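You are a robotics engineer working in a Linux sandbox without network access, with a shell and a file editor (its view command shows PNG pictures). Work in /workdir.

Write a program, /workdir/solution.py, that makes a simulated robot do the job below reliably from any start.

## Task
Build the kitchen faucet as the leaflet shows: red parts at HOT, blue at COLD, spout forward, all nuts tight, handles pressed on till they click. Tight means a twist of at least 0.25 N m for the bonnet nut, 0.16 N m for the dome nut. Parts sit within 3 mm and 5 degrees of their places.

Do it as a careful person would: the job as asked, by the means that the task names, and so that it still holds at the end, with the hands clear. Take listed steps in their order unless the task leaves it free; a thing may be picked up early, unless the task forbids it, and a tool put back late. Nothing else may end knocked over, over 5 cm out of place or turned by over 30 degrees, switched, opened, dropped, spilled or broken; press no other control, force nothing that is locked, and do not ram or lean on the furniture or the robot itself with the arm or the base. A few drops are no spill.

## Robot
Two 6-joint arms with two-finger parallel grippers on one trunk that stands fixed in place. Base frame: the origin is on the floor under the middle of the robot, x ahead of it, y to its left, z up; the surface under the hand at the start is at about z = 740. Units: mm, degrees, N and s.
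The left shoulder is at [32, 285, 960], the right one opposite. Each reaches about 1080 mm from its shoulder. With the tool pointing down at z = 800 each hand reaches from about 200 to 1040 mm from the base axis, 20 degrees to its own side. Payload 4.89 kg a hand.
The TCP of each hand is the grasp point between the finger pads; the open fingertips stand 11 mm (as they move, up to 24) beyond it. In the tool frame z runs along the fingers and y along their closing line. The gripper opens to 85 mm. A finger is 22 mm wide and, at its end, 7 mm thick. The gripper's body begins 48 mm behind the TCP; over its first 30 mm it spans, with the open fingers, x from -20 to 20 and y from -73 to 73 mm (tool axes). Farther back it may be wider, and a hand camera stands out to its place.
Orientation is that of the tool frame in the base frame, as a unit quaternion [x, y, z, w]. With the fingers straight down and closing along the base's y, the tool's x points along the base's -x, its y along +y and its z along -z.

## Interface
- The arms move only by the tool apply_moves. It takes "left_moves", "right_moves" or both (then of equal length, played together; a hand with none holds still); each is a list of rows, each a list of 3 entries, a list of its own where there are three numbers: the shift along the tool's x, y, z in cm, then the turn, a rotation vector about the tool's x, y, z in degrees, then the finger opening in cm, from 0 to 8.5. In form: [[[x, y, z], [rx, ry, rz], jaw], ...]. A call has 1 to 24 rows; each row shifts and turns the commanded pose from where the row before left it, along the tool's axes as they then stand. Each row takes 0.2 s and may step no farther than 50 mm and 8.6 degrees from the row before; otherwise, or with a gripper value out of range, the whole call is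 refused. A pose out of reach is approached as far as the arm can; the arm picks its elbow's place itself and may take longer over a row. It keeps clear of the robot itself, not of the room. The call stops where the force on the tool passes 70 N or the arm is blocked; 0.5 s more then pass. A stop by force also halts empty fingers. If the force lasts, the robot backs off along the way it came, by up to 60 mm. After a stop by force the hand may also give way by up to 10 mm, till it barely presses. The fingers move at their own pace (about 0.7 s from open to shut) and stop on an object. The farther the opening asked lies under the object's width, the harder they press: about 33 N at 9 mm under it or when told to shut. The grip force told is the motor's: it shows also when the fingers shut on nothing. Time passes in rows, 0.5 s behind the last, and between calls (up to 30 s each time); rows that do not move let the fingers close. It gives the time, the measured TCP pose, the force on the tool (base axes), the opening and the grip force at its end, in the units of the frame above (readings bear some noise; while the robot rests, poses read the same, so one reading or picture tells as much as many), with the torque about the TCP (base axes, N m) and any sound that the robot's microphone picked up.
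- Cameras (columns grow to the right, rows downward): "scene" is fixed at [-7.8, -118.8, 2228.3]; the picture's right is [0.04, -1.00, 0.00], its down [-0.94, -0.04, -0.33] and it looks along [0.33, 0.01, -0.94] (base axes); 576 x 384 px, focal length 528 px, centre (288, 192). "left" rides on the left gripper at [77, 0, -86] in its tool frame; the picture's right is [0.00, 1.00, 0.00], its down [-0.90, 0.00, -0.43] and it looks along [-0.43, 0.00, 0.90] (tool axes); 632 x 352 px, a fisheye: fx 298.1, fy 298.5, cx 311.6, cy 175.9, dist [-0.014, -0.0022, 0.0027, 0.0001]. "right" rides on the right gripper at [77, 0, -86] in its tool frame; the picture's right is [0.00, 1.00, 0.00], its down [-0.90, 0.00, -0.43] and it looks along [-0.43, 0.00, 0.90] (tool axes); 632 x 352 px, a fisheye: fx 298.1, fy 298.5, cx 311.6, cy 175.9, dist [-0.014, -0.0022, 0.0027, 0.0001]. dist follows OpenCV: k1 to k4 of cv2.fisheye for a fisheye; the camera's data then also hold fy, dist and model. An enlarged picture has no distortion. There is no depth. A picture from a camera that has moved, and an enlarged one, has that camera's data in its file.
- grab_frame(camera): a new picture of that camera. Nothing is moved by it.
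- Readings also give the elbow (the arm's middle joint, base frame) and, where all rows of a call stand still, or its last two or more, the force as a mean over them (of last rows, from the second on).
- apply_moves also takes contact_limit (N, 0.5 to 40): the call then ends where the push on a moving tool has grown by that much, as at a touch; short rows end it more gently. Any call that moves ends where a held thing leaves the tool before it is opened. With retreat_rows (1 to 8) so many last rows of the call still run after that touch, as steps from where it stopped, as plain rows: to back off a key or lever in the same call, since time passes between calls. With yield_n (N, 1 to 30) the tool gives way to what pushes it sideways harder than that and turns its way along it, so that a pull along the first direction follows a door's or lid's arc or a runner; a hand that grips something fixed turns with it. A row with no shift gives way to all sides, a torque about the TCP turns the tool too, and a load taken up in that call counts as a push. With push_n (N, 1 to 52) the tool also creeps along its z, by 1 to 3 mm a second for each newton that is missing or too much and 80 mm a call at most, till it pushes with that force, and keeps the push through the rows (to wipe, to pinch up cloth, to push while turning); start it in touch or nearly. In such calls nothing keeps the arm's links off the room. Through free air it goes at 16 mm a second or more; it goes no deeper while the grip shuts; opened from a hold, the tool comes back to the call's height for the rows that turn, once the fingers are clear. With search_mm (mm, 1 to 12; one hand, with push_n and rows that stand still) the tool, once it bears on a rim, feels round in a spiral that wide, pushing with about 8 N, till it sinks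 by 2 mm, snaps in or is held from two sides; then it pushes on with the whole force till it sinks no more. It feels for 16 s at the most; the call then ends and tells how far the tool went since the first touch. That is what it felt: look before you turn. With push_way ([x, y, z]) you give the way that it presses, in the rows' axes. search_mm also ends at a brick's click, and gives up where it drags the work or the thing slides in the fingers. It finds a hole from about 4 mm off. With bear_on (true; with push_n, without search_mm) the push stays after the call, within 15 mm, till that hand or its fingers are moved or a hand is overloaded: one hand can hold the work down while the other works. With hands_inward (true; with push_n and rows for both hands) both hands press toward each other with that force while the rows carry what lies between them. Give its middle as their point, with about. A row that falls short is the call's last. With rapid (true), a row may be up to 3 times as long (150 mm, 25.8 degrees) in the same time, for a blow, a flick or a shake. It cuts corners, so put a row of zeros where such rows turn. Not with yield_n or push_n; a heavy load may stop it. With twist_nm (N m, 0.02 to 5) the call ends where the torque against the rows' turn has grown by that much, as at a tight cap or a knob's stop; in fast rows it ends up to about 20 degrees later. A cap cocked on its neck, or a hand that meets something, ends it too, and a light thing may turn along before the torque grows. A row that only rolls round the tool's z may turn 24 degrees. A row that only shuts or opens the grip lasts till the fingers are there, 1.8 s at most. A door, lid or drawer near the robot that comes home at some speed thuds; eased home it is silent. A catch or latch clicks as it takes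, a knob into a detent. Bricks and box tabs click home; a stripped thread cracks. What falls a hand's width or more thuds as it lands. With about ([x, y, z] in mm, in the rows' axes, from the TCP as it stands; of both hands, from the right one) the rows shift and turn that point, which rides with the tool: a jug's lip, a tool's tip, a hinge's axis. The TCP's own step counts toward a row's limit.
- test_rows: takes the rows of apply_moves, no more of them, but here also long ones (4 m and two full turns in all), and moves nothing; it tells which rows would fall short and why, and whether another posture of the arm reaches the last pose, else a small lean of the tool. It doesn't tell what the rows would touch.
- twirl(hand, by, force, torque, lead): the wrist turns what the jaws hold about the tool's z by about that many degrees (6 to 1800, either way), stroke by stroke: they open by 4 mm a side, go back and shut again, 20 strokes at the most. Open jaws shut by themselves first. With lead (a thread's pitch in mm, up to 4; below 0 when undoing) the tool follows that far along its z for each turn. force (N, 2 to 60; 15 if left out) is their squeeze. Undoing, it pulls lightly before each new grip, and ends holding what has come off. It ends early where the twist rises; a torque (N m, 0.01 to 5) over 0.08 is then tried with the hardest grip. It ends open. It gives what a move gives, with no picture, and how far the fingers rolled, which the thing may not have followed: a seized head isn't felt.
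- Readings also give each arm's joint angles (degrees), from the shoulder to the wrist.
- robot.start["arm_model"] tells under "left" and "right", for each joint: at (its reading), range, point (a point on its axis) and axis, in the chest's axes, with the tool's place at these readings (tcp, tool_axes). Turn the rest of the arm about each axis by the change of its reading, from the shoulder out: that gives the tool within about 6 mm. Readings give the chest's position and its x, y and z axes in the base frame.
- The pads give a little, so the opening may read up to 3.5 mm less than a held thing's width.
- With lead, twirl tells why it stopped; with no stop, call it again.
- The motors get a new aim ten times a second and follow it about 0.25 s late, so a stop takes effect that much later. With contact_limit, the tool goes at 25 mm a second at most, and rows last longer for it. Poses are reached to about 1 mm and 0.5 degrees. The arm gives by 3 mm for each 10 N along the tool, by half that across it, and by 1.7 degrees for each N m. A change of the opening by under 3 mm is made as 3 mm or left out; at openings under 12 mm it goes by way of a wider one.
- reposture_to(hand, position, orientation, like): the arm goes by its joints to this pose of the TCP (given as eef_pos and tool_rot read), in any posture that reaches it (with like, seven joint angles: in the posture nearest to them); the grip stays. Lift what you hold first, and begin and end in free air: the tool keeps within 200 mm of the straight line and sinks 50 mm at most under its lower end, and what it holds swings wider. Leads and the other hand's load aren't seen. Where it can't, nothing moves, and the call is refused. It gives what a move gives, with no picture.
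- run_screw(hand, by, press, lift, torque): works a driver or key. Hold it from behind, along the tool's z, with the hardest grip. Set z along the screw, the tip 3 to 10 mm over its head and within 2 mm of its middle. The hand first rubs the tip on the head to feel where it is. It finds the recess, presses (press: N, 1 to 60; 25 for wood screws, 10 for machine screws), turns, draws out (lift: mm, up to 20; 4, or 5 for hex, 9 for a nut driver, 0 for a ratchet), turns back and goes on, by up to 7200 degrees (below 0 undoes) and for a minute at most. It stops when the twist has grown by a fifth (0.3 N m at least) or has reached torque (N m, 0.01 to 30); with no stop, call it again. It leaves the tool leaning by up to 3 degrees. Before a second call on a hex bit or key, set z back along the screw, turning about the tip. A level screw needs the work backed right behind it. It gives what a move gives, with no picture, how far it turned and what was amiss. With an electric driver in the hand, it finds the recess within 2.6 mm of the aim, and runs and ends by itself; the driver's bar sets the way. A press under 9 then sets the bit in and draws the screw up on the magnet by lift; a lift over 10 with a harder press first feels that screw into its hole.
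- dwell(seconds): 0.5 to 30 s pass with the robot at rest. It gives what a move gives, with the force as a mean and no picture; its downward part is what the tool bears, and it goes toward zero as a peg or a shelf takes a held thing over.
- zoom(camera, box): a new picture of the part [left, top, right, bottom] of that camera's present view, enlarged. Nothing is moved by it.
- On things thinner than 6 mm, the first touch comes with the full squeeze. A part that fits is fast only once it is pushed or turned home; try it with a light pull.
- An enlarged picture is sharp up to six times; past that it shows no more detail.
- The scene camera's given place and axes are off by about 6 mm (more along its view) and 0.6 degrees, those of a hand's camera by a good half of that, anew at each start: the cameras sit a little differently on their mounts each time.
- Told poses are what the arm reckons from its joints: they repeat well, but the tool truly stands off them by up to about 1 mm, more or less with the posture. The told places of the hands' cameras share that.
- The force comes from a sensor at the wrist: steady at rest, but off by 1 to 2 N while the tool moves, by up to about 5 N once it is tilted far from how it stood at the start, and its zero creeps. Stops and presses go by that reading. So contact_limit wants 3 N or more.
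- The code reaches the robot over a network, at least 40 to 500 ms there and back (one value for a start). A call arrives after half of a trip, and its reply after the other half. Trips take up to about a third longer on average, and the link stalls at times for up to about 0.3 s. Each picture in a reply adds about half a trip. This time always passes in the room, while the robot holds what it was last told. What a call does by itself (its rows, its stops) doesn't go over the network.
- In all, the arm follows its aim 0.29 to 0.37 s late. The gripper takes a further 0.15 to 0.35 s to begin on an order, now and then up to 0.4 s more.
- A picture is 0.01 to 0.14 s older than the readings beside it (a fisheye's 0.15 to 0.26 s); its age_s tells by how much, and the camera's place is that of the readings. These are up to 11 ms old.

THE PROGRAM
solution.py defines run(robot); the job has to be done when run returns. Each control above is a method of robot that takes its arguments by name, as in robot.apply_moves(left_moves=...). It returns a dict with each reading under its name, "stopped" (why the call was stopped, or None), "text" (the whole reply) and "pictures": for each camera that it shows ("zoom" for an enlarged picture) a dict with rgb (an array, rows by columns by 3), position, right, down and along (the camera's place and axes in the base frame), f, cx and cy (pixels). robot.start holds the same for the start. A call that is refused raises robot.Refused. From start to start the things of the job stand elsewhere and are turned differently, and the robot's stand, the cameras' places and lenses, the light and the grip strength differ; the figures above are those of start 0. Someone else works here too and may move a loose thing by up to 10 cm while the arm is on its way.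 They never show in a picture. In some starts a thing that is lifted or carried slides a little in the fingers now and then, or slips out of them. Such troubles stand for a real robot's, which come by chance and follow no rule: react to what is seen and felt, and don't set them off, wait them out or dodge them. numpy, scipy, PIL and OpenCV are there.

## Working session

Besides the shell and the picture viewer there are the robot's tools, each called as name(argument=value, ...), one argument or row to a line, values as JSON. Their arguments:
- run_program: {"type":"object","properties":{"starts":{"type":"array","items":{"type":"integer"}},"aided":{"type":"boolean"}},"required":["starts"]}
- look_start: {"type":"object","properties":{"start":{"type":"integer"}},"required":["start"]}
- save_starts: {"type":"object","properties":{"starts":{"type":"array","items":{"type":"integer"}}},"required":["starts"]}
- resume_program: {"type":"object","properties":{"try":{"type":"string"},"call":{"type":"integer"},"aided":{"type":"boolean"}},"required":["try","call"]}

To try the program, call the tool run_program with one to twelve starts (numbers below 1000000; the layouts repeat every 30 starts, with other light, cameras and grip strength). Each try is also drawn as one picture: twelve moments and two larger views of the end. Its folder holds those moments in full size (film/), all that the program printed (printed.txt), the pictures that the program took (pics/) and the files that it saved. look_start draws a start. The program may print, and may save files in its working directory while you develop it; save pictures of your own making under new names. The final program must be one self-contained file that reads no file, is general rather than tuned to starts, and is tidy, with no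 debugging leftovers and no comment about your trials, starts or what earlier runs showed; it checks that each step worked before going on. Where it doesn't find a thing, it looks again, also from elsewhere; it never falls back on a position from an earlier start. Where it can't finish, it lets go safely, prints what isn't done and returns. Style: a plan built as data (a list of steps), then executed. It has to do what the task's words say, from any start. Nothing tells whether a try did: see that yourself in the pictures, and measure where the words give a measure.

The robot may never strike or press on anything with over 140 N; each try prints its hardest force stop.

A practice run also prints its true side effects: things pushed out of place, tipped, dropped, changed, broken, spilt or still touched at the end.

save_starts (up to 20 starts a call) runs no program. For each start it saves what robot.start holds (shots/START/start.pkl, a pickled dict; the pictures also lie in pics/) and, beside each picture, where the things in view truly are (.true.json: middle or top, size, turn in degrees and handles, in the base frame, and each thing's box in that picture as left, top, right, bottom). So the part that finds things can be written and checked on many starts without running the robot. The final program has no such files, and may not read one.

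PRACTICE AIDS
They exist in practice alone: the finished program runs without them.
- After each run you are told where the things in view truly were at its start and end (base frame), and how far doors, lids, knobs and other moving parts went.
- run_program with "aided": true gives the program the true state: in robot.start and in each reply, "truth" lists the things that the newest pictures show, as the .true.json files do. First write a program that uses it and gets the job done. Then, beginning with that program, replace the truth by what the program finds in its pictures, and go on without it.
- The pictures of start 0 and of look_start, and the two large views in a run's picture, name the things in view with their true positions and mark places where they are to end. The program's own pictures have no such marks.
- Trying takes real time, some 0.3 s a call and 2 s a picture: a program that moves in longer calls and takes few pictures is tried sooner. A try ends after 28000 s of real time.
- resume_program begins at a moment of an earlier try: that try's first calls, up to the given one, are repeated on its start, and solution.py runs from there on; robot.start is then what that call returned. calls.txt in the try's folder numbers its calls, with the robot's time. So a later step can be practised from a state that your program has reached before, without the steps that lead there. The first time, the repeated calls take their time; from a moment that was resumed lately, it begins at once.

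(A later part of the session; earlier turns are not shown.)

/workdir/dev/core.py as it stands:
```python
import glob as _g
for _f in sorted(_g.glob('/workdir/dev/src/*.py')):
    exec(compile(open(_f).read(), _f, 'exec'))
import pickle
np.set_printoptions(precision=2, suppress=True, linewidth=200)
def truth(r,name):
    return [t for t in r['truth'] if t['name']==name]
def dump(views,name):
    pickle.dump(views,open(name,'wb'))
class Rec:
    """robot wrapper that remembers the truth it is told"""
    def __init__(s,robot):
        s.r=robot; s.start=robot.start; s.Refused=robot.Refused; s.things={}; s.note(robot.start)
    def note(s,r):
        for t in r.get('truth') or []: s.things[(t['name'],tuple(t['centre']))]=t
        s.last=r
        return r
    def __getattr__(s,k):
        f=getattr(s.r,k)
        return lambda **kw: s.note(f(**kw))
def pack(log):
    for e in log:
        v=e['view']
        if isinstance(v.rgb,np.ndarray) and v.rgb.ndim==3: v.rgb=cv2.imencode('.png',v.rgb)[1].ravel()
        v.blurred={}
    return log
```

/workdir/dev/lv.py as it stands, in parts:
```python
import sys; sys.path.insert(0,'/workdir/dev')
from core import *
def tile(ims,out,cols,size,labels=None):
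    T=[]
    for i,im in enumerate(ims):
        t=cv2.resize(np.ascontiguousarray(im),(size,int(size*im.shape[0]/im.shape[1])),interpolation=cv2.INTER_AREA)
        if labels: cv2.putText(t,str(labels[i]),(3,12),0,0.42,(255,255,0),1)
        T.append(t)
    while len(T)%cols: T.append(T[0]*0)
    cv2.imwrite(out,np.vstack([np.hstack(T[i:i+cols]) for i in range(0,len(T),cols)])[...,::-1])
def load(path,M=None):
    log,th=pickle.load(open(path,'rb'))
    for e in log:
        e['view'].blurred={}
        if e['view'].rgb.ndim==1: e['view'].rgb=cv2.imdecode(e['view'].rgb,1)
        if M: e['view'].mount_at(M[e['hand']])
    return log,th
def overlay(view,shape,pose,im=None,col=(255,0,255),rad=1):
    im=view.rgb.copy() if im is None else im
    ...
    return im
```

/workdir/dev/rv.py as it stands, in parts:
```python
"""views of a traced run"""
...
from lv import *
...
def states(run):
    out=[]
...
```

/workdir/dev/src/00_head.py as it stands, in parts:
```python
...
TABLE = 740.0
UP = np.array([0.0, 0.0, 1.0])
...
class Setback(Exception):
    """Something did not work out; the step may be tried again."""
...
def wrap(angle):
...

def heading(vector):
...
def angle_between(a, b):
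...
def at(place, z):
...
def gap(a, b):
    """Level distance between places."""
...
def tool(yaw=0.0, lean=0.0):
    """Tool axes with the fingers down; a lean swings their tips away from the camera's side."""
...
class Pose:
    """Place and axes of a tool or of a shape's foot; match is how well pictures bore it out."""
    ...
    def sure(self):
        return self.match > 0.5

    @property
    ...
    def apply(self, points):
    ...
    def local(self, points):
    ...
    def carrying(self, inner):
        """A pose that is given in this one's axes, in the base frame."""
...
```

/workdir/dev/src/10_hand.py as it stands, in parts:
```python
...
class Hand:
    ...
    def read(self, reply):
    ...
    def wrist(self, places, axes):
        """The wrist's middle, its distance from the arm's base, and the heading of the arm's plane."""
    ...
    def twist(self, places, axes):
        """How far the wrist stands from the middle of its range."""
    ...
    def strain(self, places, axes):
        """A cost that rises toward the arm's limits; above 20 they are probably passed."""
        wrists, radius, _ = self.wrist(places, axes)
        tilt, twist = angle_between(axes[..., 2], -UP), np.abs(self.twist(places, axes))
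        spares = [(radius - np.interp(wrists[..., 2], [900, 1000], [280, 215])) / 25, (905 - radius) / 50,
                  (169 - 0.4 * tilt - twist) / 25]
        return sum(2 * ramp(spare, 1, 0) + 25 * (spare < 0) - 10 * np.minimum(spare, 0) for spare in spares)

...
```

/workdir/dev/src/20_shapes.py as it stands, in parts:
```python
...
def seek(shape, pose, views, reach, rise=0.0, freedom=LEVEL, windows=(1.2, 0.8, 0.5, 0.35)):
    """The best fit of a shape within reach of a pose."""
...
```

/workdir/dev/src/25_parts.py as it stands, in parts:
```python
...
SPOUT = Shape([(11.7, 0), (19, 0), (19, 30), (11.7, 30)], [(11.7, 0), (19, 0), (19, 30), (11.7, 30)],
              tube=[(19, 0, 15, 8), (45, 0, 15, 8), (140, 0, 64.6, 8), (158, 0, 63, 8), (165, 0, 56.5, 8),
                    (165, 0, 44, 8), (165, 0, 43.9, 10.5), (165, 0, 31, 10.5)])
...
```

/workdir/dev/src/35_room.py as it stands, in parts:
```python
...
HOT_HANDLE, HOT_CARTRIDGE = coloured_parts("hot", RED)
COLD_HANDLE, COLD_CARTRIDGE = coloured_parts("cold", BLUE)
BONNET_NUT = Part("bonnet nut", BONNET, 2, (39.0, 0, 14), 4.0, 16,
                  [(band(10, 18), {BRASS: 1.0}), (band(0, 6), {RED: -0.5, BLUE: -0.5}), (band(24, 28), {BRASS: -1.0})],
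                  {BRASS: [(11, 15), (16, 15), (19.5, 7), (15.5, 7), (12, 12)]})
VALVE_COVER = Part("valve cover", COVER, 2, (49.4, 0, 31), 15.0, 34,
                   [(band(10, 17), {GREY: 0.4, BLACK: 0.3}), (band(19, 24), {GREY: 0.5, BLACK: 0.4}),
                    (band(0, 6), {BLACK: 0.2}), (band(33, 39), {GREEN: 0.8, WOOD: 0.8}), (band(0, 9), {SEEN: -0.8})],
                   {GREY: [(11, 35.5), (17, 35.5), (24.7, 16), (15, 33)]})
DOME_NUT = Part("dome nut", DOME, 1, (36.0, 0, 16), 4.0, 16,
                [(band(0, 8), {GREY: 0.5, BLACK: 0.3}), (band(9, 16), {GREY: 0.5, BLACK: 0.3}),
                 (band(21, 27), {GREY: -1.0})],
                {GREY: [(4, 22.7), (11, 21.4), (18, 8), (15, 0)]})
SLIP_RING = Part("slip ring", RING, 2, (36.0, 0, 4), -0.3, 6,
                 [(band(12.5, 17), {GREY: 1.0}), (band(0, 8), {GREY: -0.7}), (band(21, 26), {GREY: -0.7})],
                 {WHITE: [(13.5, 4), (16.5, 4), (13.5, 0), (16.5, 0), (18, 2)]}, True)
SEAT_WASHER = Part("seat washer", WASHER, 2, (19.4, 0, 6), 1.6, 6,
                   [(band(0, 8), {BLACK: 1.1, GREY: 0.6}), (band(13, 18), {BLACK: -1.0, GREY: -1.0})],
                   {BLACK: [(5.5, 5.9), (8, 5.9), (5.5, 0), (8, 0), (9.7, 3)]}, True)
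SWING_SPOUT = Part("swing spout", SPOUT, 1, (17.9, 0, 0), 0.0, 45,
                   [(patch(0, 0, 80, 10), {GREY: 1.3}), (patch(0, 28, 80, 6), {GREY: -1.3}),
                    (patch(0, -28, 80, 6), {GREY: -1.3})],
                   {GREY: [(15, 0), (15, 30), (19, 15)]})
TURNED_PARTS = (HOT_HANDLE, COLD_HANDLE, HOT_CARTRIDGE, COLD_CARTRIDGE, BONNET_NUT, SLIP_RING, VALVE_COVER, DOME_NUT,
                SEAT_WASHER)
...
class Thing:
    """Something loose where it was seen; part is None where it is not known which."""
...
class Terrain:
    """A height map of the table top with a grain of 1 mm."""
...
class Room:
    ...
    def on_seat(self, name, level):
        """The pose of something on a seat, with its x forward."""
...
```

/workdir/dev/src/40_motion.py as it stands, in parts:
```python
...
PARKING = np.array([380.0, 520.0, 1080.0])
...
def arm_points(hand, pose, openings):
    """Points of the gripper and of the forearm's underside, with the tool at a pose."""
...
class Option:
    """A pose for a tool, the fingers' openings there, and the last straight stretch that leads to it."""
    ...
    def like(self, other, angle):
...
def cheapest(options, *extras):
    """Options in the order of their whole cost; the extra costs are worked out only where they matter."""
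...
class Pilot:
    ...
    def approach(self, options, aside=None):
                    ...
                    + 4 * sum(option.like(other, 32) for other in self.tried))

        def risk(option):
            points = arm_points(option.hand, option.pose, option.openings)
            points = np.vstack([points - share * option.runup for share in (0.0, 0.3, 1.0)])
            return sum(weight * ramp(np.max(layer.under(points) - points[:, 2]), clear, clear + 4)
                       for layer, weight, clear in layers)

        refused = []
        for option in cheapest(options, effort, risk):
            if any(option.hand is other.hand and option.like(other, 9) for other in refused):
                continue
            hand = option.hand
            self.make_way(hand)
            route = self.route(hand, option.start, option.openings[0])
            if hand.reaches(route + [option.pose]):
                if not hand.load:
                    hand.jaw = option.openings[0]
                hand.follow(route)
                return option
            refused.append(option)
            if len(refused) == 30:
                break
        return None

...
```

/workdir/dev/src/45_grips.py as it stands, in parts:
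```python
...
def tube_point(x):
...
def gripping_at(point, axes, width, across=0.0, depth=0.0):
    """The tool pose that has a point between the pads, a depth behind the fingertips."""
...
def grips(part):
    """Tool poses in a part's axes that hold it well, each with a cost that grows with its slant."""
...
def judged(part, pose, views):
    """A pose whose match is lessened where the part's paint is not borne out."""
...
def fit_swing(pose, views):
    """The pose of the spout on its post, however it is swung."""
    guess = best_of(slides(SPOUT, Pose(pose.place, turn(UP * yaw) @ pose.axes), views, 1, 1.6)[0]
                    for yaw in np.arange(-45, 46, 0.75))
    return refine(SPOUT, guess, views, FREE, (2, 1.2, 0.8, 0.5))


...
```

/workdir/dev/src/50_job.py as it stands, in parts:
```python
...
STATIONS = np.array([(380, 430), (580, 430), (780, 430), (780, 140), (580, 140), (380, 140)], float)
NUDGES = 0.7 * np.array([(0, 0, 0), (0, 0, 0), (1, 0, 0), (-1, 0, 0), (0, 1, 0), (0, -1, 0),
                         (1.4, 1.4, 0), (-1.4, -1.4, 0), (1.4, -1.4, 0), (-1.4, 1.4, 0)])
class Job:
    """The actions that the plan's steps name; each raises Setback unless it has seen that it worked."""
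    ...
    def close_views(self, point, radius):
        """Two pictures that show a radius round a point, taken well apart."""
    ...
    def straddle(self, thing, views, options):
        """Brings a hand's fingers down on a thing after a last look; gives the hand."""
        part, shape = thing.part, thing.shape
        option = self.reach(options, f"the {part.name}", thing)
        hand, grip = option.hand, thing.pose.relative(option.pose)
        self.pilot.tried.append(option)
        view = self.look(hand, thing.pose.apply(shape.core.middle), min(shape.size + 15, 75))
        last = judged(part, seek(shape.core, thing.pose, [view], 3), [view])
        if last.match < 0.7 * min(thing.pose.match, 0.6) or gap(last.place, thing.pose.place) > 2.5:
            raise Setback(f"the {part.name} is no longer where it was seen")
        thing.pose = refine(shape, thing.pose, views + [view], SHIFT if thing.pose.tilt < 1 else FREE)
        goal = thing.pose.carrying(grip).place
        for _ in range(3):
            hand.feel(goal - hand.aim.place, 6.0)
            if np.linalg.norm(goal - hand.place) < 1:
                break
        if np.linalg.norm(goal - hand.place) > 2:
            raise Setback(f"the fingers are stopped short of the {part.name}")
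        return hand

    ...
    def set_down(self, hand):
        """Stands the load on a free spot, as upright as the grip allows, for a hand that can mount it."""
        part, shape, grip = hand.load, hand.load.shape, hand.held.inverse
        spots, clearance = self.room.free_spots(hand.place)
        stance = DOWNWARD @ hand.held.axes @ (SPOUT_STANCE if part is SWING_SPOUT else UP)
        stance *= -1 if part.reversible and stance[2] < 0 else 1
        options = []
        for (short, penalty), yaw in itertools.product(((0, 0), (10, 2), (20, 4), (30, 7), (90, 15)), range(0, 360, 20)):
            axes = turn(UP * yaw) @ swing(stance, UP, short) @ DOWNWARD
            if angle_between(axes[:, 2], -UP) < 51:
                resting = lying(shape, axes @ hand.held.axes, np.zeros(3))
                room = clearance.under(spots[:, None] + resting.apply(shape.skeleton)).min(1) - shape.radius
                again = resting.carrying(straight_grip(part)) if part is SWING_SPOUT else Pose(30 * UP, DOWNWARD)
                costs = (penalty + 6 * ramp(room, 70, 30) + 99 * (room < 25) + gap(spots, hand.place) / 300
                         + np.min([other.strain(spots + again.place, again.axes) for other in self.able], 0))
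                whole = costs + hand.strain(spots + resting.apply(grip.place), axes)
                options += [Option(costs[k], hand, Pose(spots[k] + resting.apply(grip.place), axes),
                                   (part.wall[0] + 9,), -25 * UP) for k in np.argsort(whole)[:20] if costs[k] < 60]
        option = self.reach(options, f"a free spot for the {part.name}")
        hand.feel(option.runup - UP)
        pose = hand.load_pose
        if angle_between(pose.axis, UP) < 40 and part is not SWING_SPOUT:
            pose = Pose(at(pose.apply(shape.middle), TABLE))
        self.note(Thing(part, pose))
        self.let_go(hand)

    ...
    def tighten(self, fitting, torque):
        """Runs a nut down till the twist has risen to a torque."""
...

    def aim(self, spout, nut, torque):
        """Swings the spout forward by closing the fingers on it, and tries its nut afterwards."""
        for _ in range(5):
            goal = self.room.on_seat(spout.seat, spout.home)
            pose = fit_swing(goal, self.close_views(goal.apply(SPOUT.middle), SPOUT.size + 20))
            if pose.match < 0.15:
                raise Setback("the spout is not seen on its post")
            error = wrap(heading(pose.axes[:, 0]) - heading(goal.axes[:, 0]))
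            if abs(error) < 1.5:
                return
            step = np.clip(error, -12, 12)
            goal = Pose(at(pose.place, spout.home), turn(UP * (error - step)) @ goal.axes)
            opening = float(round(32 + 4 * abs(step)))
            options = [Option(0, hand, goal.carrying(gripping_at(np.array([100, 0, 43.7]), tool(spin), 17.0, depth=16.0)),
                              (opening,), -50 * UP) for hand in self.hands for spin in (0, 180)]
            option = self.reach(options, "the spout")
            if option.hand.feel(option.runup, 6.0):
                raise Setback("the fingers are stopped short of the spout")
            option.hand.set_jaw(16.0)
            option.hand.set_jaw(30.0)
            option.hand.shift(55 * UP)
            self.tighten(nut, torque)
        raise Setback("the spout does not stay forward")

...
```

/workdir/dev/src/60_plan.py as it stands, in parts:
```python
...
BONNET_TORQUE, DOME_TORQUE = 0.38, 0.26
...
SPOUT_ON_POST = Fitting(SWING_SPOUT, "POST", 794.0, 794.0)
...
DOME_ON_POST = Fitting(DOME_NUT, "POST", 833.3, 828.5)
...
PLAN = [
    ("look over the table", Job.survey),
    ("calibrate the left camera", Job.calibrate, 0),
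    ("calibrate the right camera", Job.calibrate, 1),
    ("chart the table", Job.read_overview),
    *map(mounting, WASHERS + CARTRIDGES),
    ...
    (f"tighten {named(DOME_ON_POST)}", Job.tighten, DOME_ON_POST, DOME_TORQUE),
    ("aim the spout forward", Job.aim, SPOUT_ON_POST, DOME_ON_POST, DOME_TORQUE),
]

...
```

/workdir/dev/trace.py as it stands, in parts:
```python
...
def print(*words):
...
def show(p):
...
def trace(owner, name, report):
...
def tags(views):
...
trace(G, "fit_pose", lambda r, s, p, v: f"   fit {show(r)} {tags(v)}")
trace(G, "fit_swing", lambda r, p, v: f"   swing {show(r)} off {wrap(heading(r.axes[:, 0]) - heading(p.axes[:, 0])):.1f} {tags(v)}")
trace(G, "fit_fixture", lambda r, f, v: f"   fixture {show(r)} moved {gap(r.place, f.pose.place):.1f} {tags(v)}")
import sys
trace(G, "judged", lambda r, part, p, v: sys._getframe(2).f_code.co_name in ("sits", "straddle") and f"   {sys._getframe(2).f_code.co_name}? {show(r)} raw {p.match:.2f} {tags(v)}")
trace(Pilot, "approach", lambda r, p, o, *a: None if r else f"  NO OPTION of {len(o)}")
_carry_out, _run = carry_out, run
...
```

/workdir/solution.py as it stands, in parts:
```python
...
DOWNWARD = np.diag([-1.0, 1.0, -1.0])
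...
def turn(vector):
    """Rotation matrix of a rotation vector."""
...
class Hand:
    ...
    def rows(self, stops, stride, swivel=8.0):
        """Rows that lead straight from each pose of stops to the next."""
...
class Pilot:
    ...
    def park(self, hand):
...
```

```bash
cd /workdir; grep -h "straddle [lr]" runs/022_start4[3-9]/log.txt | awk '{ if ($0 !~ /tilt [0-9] jaw/) print }' | cut -c1-170 | head -20; cat > dev/mock.py <<'E'
"""a room and hands rebuilt from a traced run, for trying the planner offline"""
import sys; sys.path.insert(0,'/workdir/dev')
from rv import *
ORDER=[s[2] for s in PLAN if s[1] is Job.mount]
PARTS={p.name:p for p in TURNED_PARTS+(SWING_SPOUT,)}
class Bot:
    start=pickle.load(open('/workdir/shots/0/start.pkl','rb'))
    class Refused(Exception): pass
def job_at(run,step):
    S=states(run); st=S[step]; job=Job(Bot()); room=job.room
    room.furniture={k:Pose(*p) for k,p in st['furniture'].items()}; room.seats=dict(st['seats'])
    room.ground,room.inset=Terrain(S[4]['ground']),Terrain(S[4]['inset'])
    room.loose=[Thing(PARTS[n],Pose(p,a)) for n,p,a in st['loose'] if n]
    room.mounted=[s[2] for s in PLAN[:step] if s[1] is Job.mount]
    for h in job.hands: h.place=PARKING*[1,h.side,1]; h.axes=tool(); h.aim=h.pose
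    return job
E
cat > /tmp/a.py <<'E'
import sys; sys.path.insert(0,'/workdir/dev')
from mock import *
import core
job=job_at('022_start42',5); hand=job.hands[0]
for part,place in ((SEAT_WASHER,(229,275)),(SEAT_WASHER,(240,420)),(SLIP_RING,(229,275)),(HOT_CARTRIDGE,(240,420)),(BONNET_NUT,(240,420)),(VALVE_COVER,(240,420)),(DOME_NUT,(240,420)),(HOT_HANDLE,(240,420))):
    thing=Thing(part,Pose(at(place,TABLE))); terrain=Terrain(); out=[]
    for cost,grip in grips(part):
        if thing.pose.axes[2]@grip.axis<-0.63:
            pose=thing.pose.carrying(grip); pts=arm_points(hand,pose,(part.wall[0]+7,part.wall[0]))
            low=pts[:,2].min()-TABLE
            st=max(hand.strain(p,pose.axes) for p in (pose.place,pose.place-40*pose.axis))
            if low>-1.3: out.append((round(cost+st,1),round(cost,1),round(angle_between(pose.axis,-UP)),round(low,1),round(hand.wrist(pose.place,pose.axes)[1]),round(hand.twist(pose.place,pose.axes))))
    out.sort(); print(part.name,place,[tuple(map(float,o)) for o in out[:4]], 'max lean',max(o[2] for o in out))
E
python3 /tmp/a.py
```

```text
[928s c530]   straddle right [ 461.4 -460.9  742.2] tilt 12.1 m 0.22 tool [ 538.  -481.1  775. ] yaw -8 tilt 15 jaw 32 v154 
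[471s c363]   straddle left [289.7 417.7 738.9] tilt 0.0 m 0.69 tool [301.5 417.5 782.4] yaw 0 tilt 10 jaw 28 v97 
[981s c612]   straddle left [315.6 324.7 739.2] tilt 0.0 m 0.76 tool [318.9 323.4 768.7] yaw -15 tilt 10 jaw 59 v167 
[1088s c694]   straddle right [ 554.2 -442.2  758.6] tilt 18.1 m 0.17 tool [ 485.3 -454.8  782.8] yaw -167 tilt 18 jaw 32 v190 
[1299s c872]   straddle right [ 324.1 -336.5  742.4] tilt 10.9 m 0.16 tool [ 338.3 -272.   769.7] yaw 78 tilt 11 jaw 32 v249 
[1097s c545]   straddle right [266.7 381.6 739.3] tilt 0.0 m 0.69 tool [269.5 380.4 769.3] yaw 150 tilt 10 jaw 59 v148 
[261s c193]   straddle left [326.5 417.6 739. ] tilt 0.0 m 0.76 tool [330.1 415.7 782.4] yaw -30 tilt 10 jaw 28 v59 
[867s c523]   straddle right [ 769.2 -343.6  742.6] tilt 12.0 m 0.22 tool [ 734.3 -327.6  770.6] yaw 159 tilt 11 jaw 32 v152 
[612s c351]   straddle right [519.2 -63.3 754.9] tilt 175.9 m 0.65 tool [525.2 -68.3 767. ] yaw -43 tilt 44 jaw 53 v102 
[721s c422]   straddle right [519.3 -62.8 754.6] tilt 177.4 m 0.60 tool [518.3 -69.5 767.4] yaw 76 tilt 42 jaw 53 v122 
[755s c439]   straddle right [ 498.6 -121.9  759.7] tilt 90.2 m 0.81 tool [ 506.7 -140.6  774.5] yaw 96 tilt 42 jaw 53 v126 
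[1208s c702]   straddle right [ 414.9 -454.4  742.5] tilt 11.4 m 0.20 tool [ 468.6 -415.8  769.3] yaw 37 tilt 11 jaw 32 v199 
[1326s c776]   straddle right [ 491.9 -214.   742.6] tilt 11.0 m 0.24 tool [ 472.8 -150.8  769. ] yaw 108 tilt 11 jaw 32 v219 
[1437s c852]   straddle right [282.3 474.  739. ] tilt 0.0 m 0.92 tool [290.6 465.9 767. ] yaw 135 tilt 10 jaw 50 v237 
[920s c512]   straddle right [ 334.9 -174.6  762.7] tilt 90.0 m 0.90 tool [ 361.1 -170.7  773.2] yaw 6 tilt 50 jaw 59 v151 
[1249s c743]   straddle right [ 558.3 -361.8  757.7] tilt 17.0 m 0.27 tool [ 611.2 -404.2  778.5] yaw -37 tilt 17 jaw 32 v214 
seat washer (229, 275) [(5.2, 4.6, 30.0, 0.0, 297.0, -19.0), (5.2, 4.6, 30.0, 0.0, 298.0, -30.0), (5.4, 4.6, 30.0, 0.0, 295.0, -41.0), (5.6, 4.6, 30.0, 0.0, 293.0, -8.0)] max lean 50
seat washer (240, 420) [(7.2, 6.9, 50.0, -0.6, 301.0, -26.0), (7.4, 6.9, 50.0, -0.6, 299.0, -35.0), (7.4, 6.9, 50.0, -0.6, 299.0, -17.0), (8.0, 6.9, 50.0, -0.6, 291.0, -45.0)] max lean 50
slip ring (229, 275) [(43.0, 2.2, 10.0, -0.9, 243.0, -37.0), (43.2, 2.2, 10.0, -0.9, 243.0, -23.0), (43.3, 2.2, 10.0, -0.9, 243.0, 143.0), (43.4, 2.2, 10.0, -0.9, 242.0, -51.0)] max lean 10
hot cartridge (240, 420) [(7.8, 6.0, 40.0, 17.3, 282.0, -28.0), (7.9, 7.5, 50.0, 18.7, 299.0, -26.0), (8.0, 6.0, 40.0, 17.3, 280.0, -38.0), (8.0, 6.0, 40.0, 17.3, 280.0, -19.0)] max lean 50
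bonnet nut (240, 420) [(6.7, 6.4, 50.0, -0.7, 301.0, -26.0), (6.9, 6.4, 50.0, -0.7, 299.0, -35.0), (6.9, 6.4, 50.0, -0.7, 299.0, -17.0), (7.3, 5.4, 40.0, -0.1, 281.0, -28.0)] max lean 50
valve cover (240, 420) [(6.5, 6.5, 50.0, 6.4, 305.0, -26.0), (6.6, 5.0, 40.0, 7.7, 285.0, -28.0), (6.7, 6.5, 50.0, 6.4, 302.0, -35.0), (6.7, 6.5, 50.0, 6.4, 302.0, -17.0)] max lean 50
dome nut (240, 420) [(6.6, 6.3, 50.0, -0.3, 301.0, -26.0), (6.8, 6.3, 50.0, -0.3, 298.0, -35.0), (6.8, 6.3, 50.0, -0.3, 298.0, -17.0), (7.2, 5.3, 40.0, 0.1, 281.0, -28.0)] max lean 50
hot handle (240, 420) [(6.1, 5.8, 50.0, 1.3, 301.0, -26.0), (6.3, 5.8, 50.0, 1.3, 299.0, -35.0), (6.3, 5.8, 50.0, 1.3, 299.0, -17.0), (6.5, 4.6, 40.0, 2.0, 282.0, -28.0)] max lean 50
```

```bash
cd /workdir; cat dev/build.py; cat dev/src/*.py > solution.py; cat >> solution.py <<'E'


def run(robot):
    job = Job(robot); job.room.ground = Terrain(TABLE + 100)
    left, right = job.hands
    job.pilot.park(left); job.pilot.park(right)
    out = open("map.txt", "w")
    def ok(hand, pose):
        above = Pose(at(pose.place, 1000), pose.axes)
        route = job.pilot.route(hand, above, 50.0) + [pose]
        sparse = route[:-2:len(route) // 14 + 1] + route[-2:]
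        text = robot.test_rows(**{hand.name + "_moves": hand.rows(sparse, 1000.0, 170.0)})["text"]
        return "." if "fall short" not in text else "o" if "other arm" in text else "x"
    print("right hand near the left base: yaw -90 0 90 150", file=out)
    for y in range(160, 541, 60):
        print(y, " ".join(f"{x}:" + "".join(ok(right, Pose(np.array([x, y, 766.0]), tool(yaw))) for yaw in (-45, 0, 90, 150)) for x in (220, 250, 280, 310)), file=out, flush=True)
    print("left hand near its base", file=out)
    for way in (-70, -35, 0, 30):
        for z in (766, 790):
            line = []
            for r in (200, 220, 240, 260, 280):
                place = at(left.base + turn(UP * way) @ [r, 0, 0], z)
                plane = left.wrist(place, DOWNWARD)[2]
                line.append(f"{r}:" + "".join(ok(left, Pose(place, tool(plane + t))) for t in (-140, -70, 0, 70, 140)))
            print(way, z, " ".join(line), file=out, flush=True)
E
```

```text
import glob, sys
text = "".join(open(f).read() for f in sorted(glob.glob("/workdir/dev/src/*.py")))
for extra in sys.argv[1:]:
    text += f"\n{extra}\n" if "=" in extra else open(f"/workdir/dev/{extra}.py").read()
compile(text, "solution.py", "exec")
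open("/workdir/solution.py", "w").write(text)
print(len(text.splitlines()), "lines")
```

run_program(
  starts=[42],
  aided=true,
)

```text
start 42: the program ran to its end; ended at 80 s after 314 calls; force stops 0; side effects: none; picture: runs/023_start42/film.png
truly, at the start (base frame, mm): faucet body middle [506.0, -44.0, 789.0], turned -99.0 degrees; seat washer middle [229.0, 275.0, 743.0], turned 38.0 degrees; hot cartridge middle [500.0, -350.0, 763.0], turned 94.0 degrees; valve cover middle [430.0, 207.0, 758.0], turned -88.0 degrees; seat washer middle [326.0, -100.0, 743.0], turned -128.0 degrees; cold cartridge middle [364.0, 89.0, 763.0], turned 146.0 degrees; valve cover middle [639.0, -258.0, 758.0], turned -3.0 degrees; slip ring middle [234.0, -43.0, 757.0], turned -89.0 degrees; swing spout middle [451.0, -518.0, 766.0], turned 107.0 degrees; slip ring middle [236.0, -113.0, 757.0], turned -89.0 degrees; bonnet nut middle [585.0, 193.0, 747.0], turned 140.0 degrees; hot handle middle [251.0, -320.0, 753.0], turned -73.0 degrees; bonnet nut middle [376.0, -302.0, 747.0], turned -86.0 degrees; cold handle middle [319.0, 155.0, 753.0], turned 6.0 degrees; dome nut middle [522.0, 307.0, 751.0], turned -22.0 degrees; leaflet middle [730.0, 40.0, 873.0], turned -91.0 degrees
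truly, at the end (base frame, mm): faucet body middle [506.0, -44.0, 789.0], turned -99.0 degrees; seat washer middle [229.0, 275.0, 743.0], turned 38.0 degrees; hot cartridge middle [500.0, -350.0, 763.0], turned 94.0 degrees; valve cover middle [430.0, 207.0, 758.0], turned -88.0 degrees; seat washer middle [326.0, -100.0, 743.0], turned -128.0 degrees; cold cartridge middle [364.0, 89.0, 763.0], turned 146.0 degrees; valve cover middle [639.0, -258.0, 758.0], turned -3.0 degrees; slip ring middle [234.0, -43.0, 757.0], turned -89.0 degrees; swing spout middle [451.0, -518.0, 766.0], turned 107.0 degrees; slip ring middle [236.0, -113.0, 757.0], turned -89.0 degrees; bonnet nut middle [585.0, 193.0, 747.0], turned 140.0 degrees; hot handle middle [251.0, -320.0, 753.0], turned -73.0 degrees; bonnet nut middle [376.0, -302.0, 747.0], turned -86.0 degrees; cold handle middle [319.0, 155.0, 753.0], turned 6.0 degrees; dome nut middle [522.0, 307.0, 751.0], turned -22.0 degrees; spout rest middle [453.0, -435.0, 763.0], turned -90.0 degrees
```

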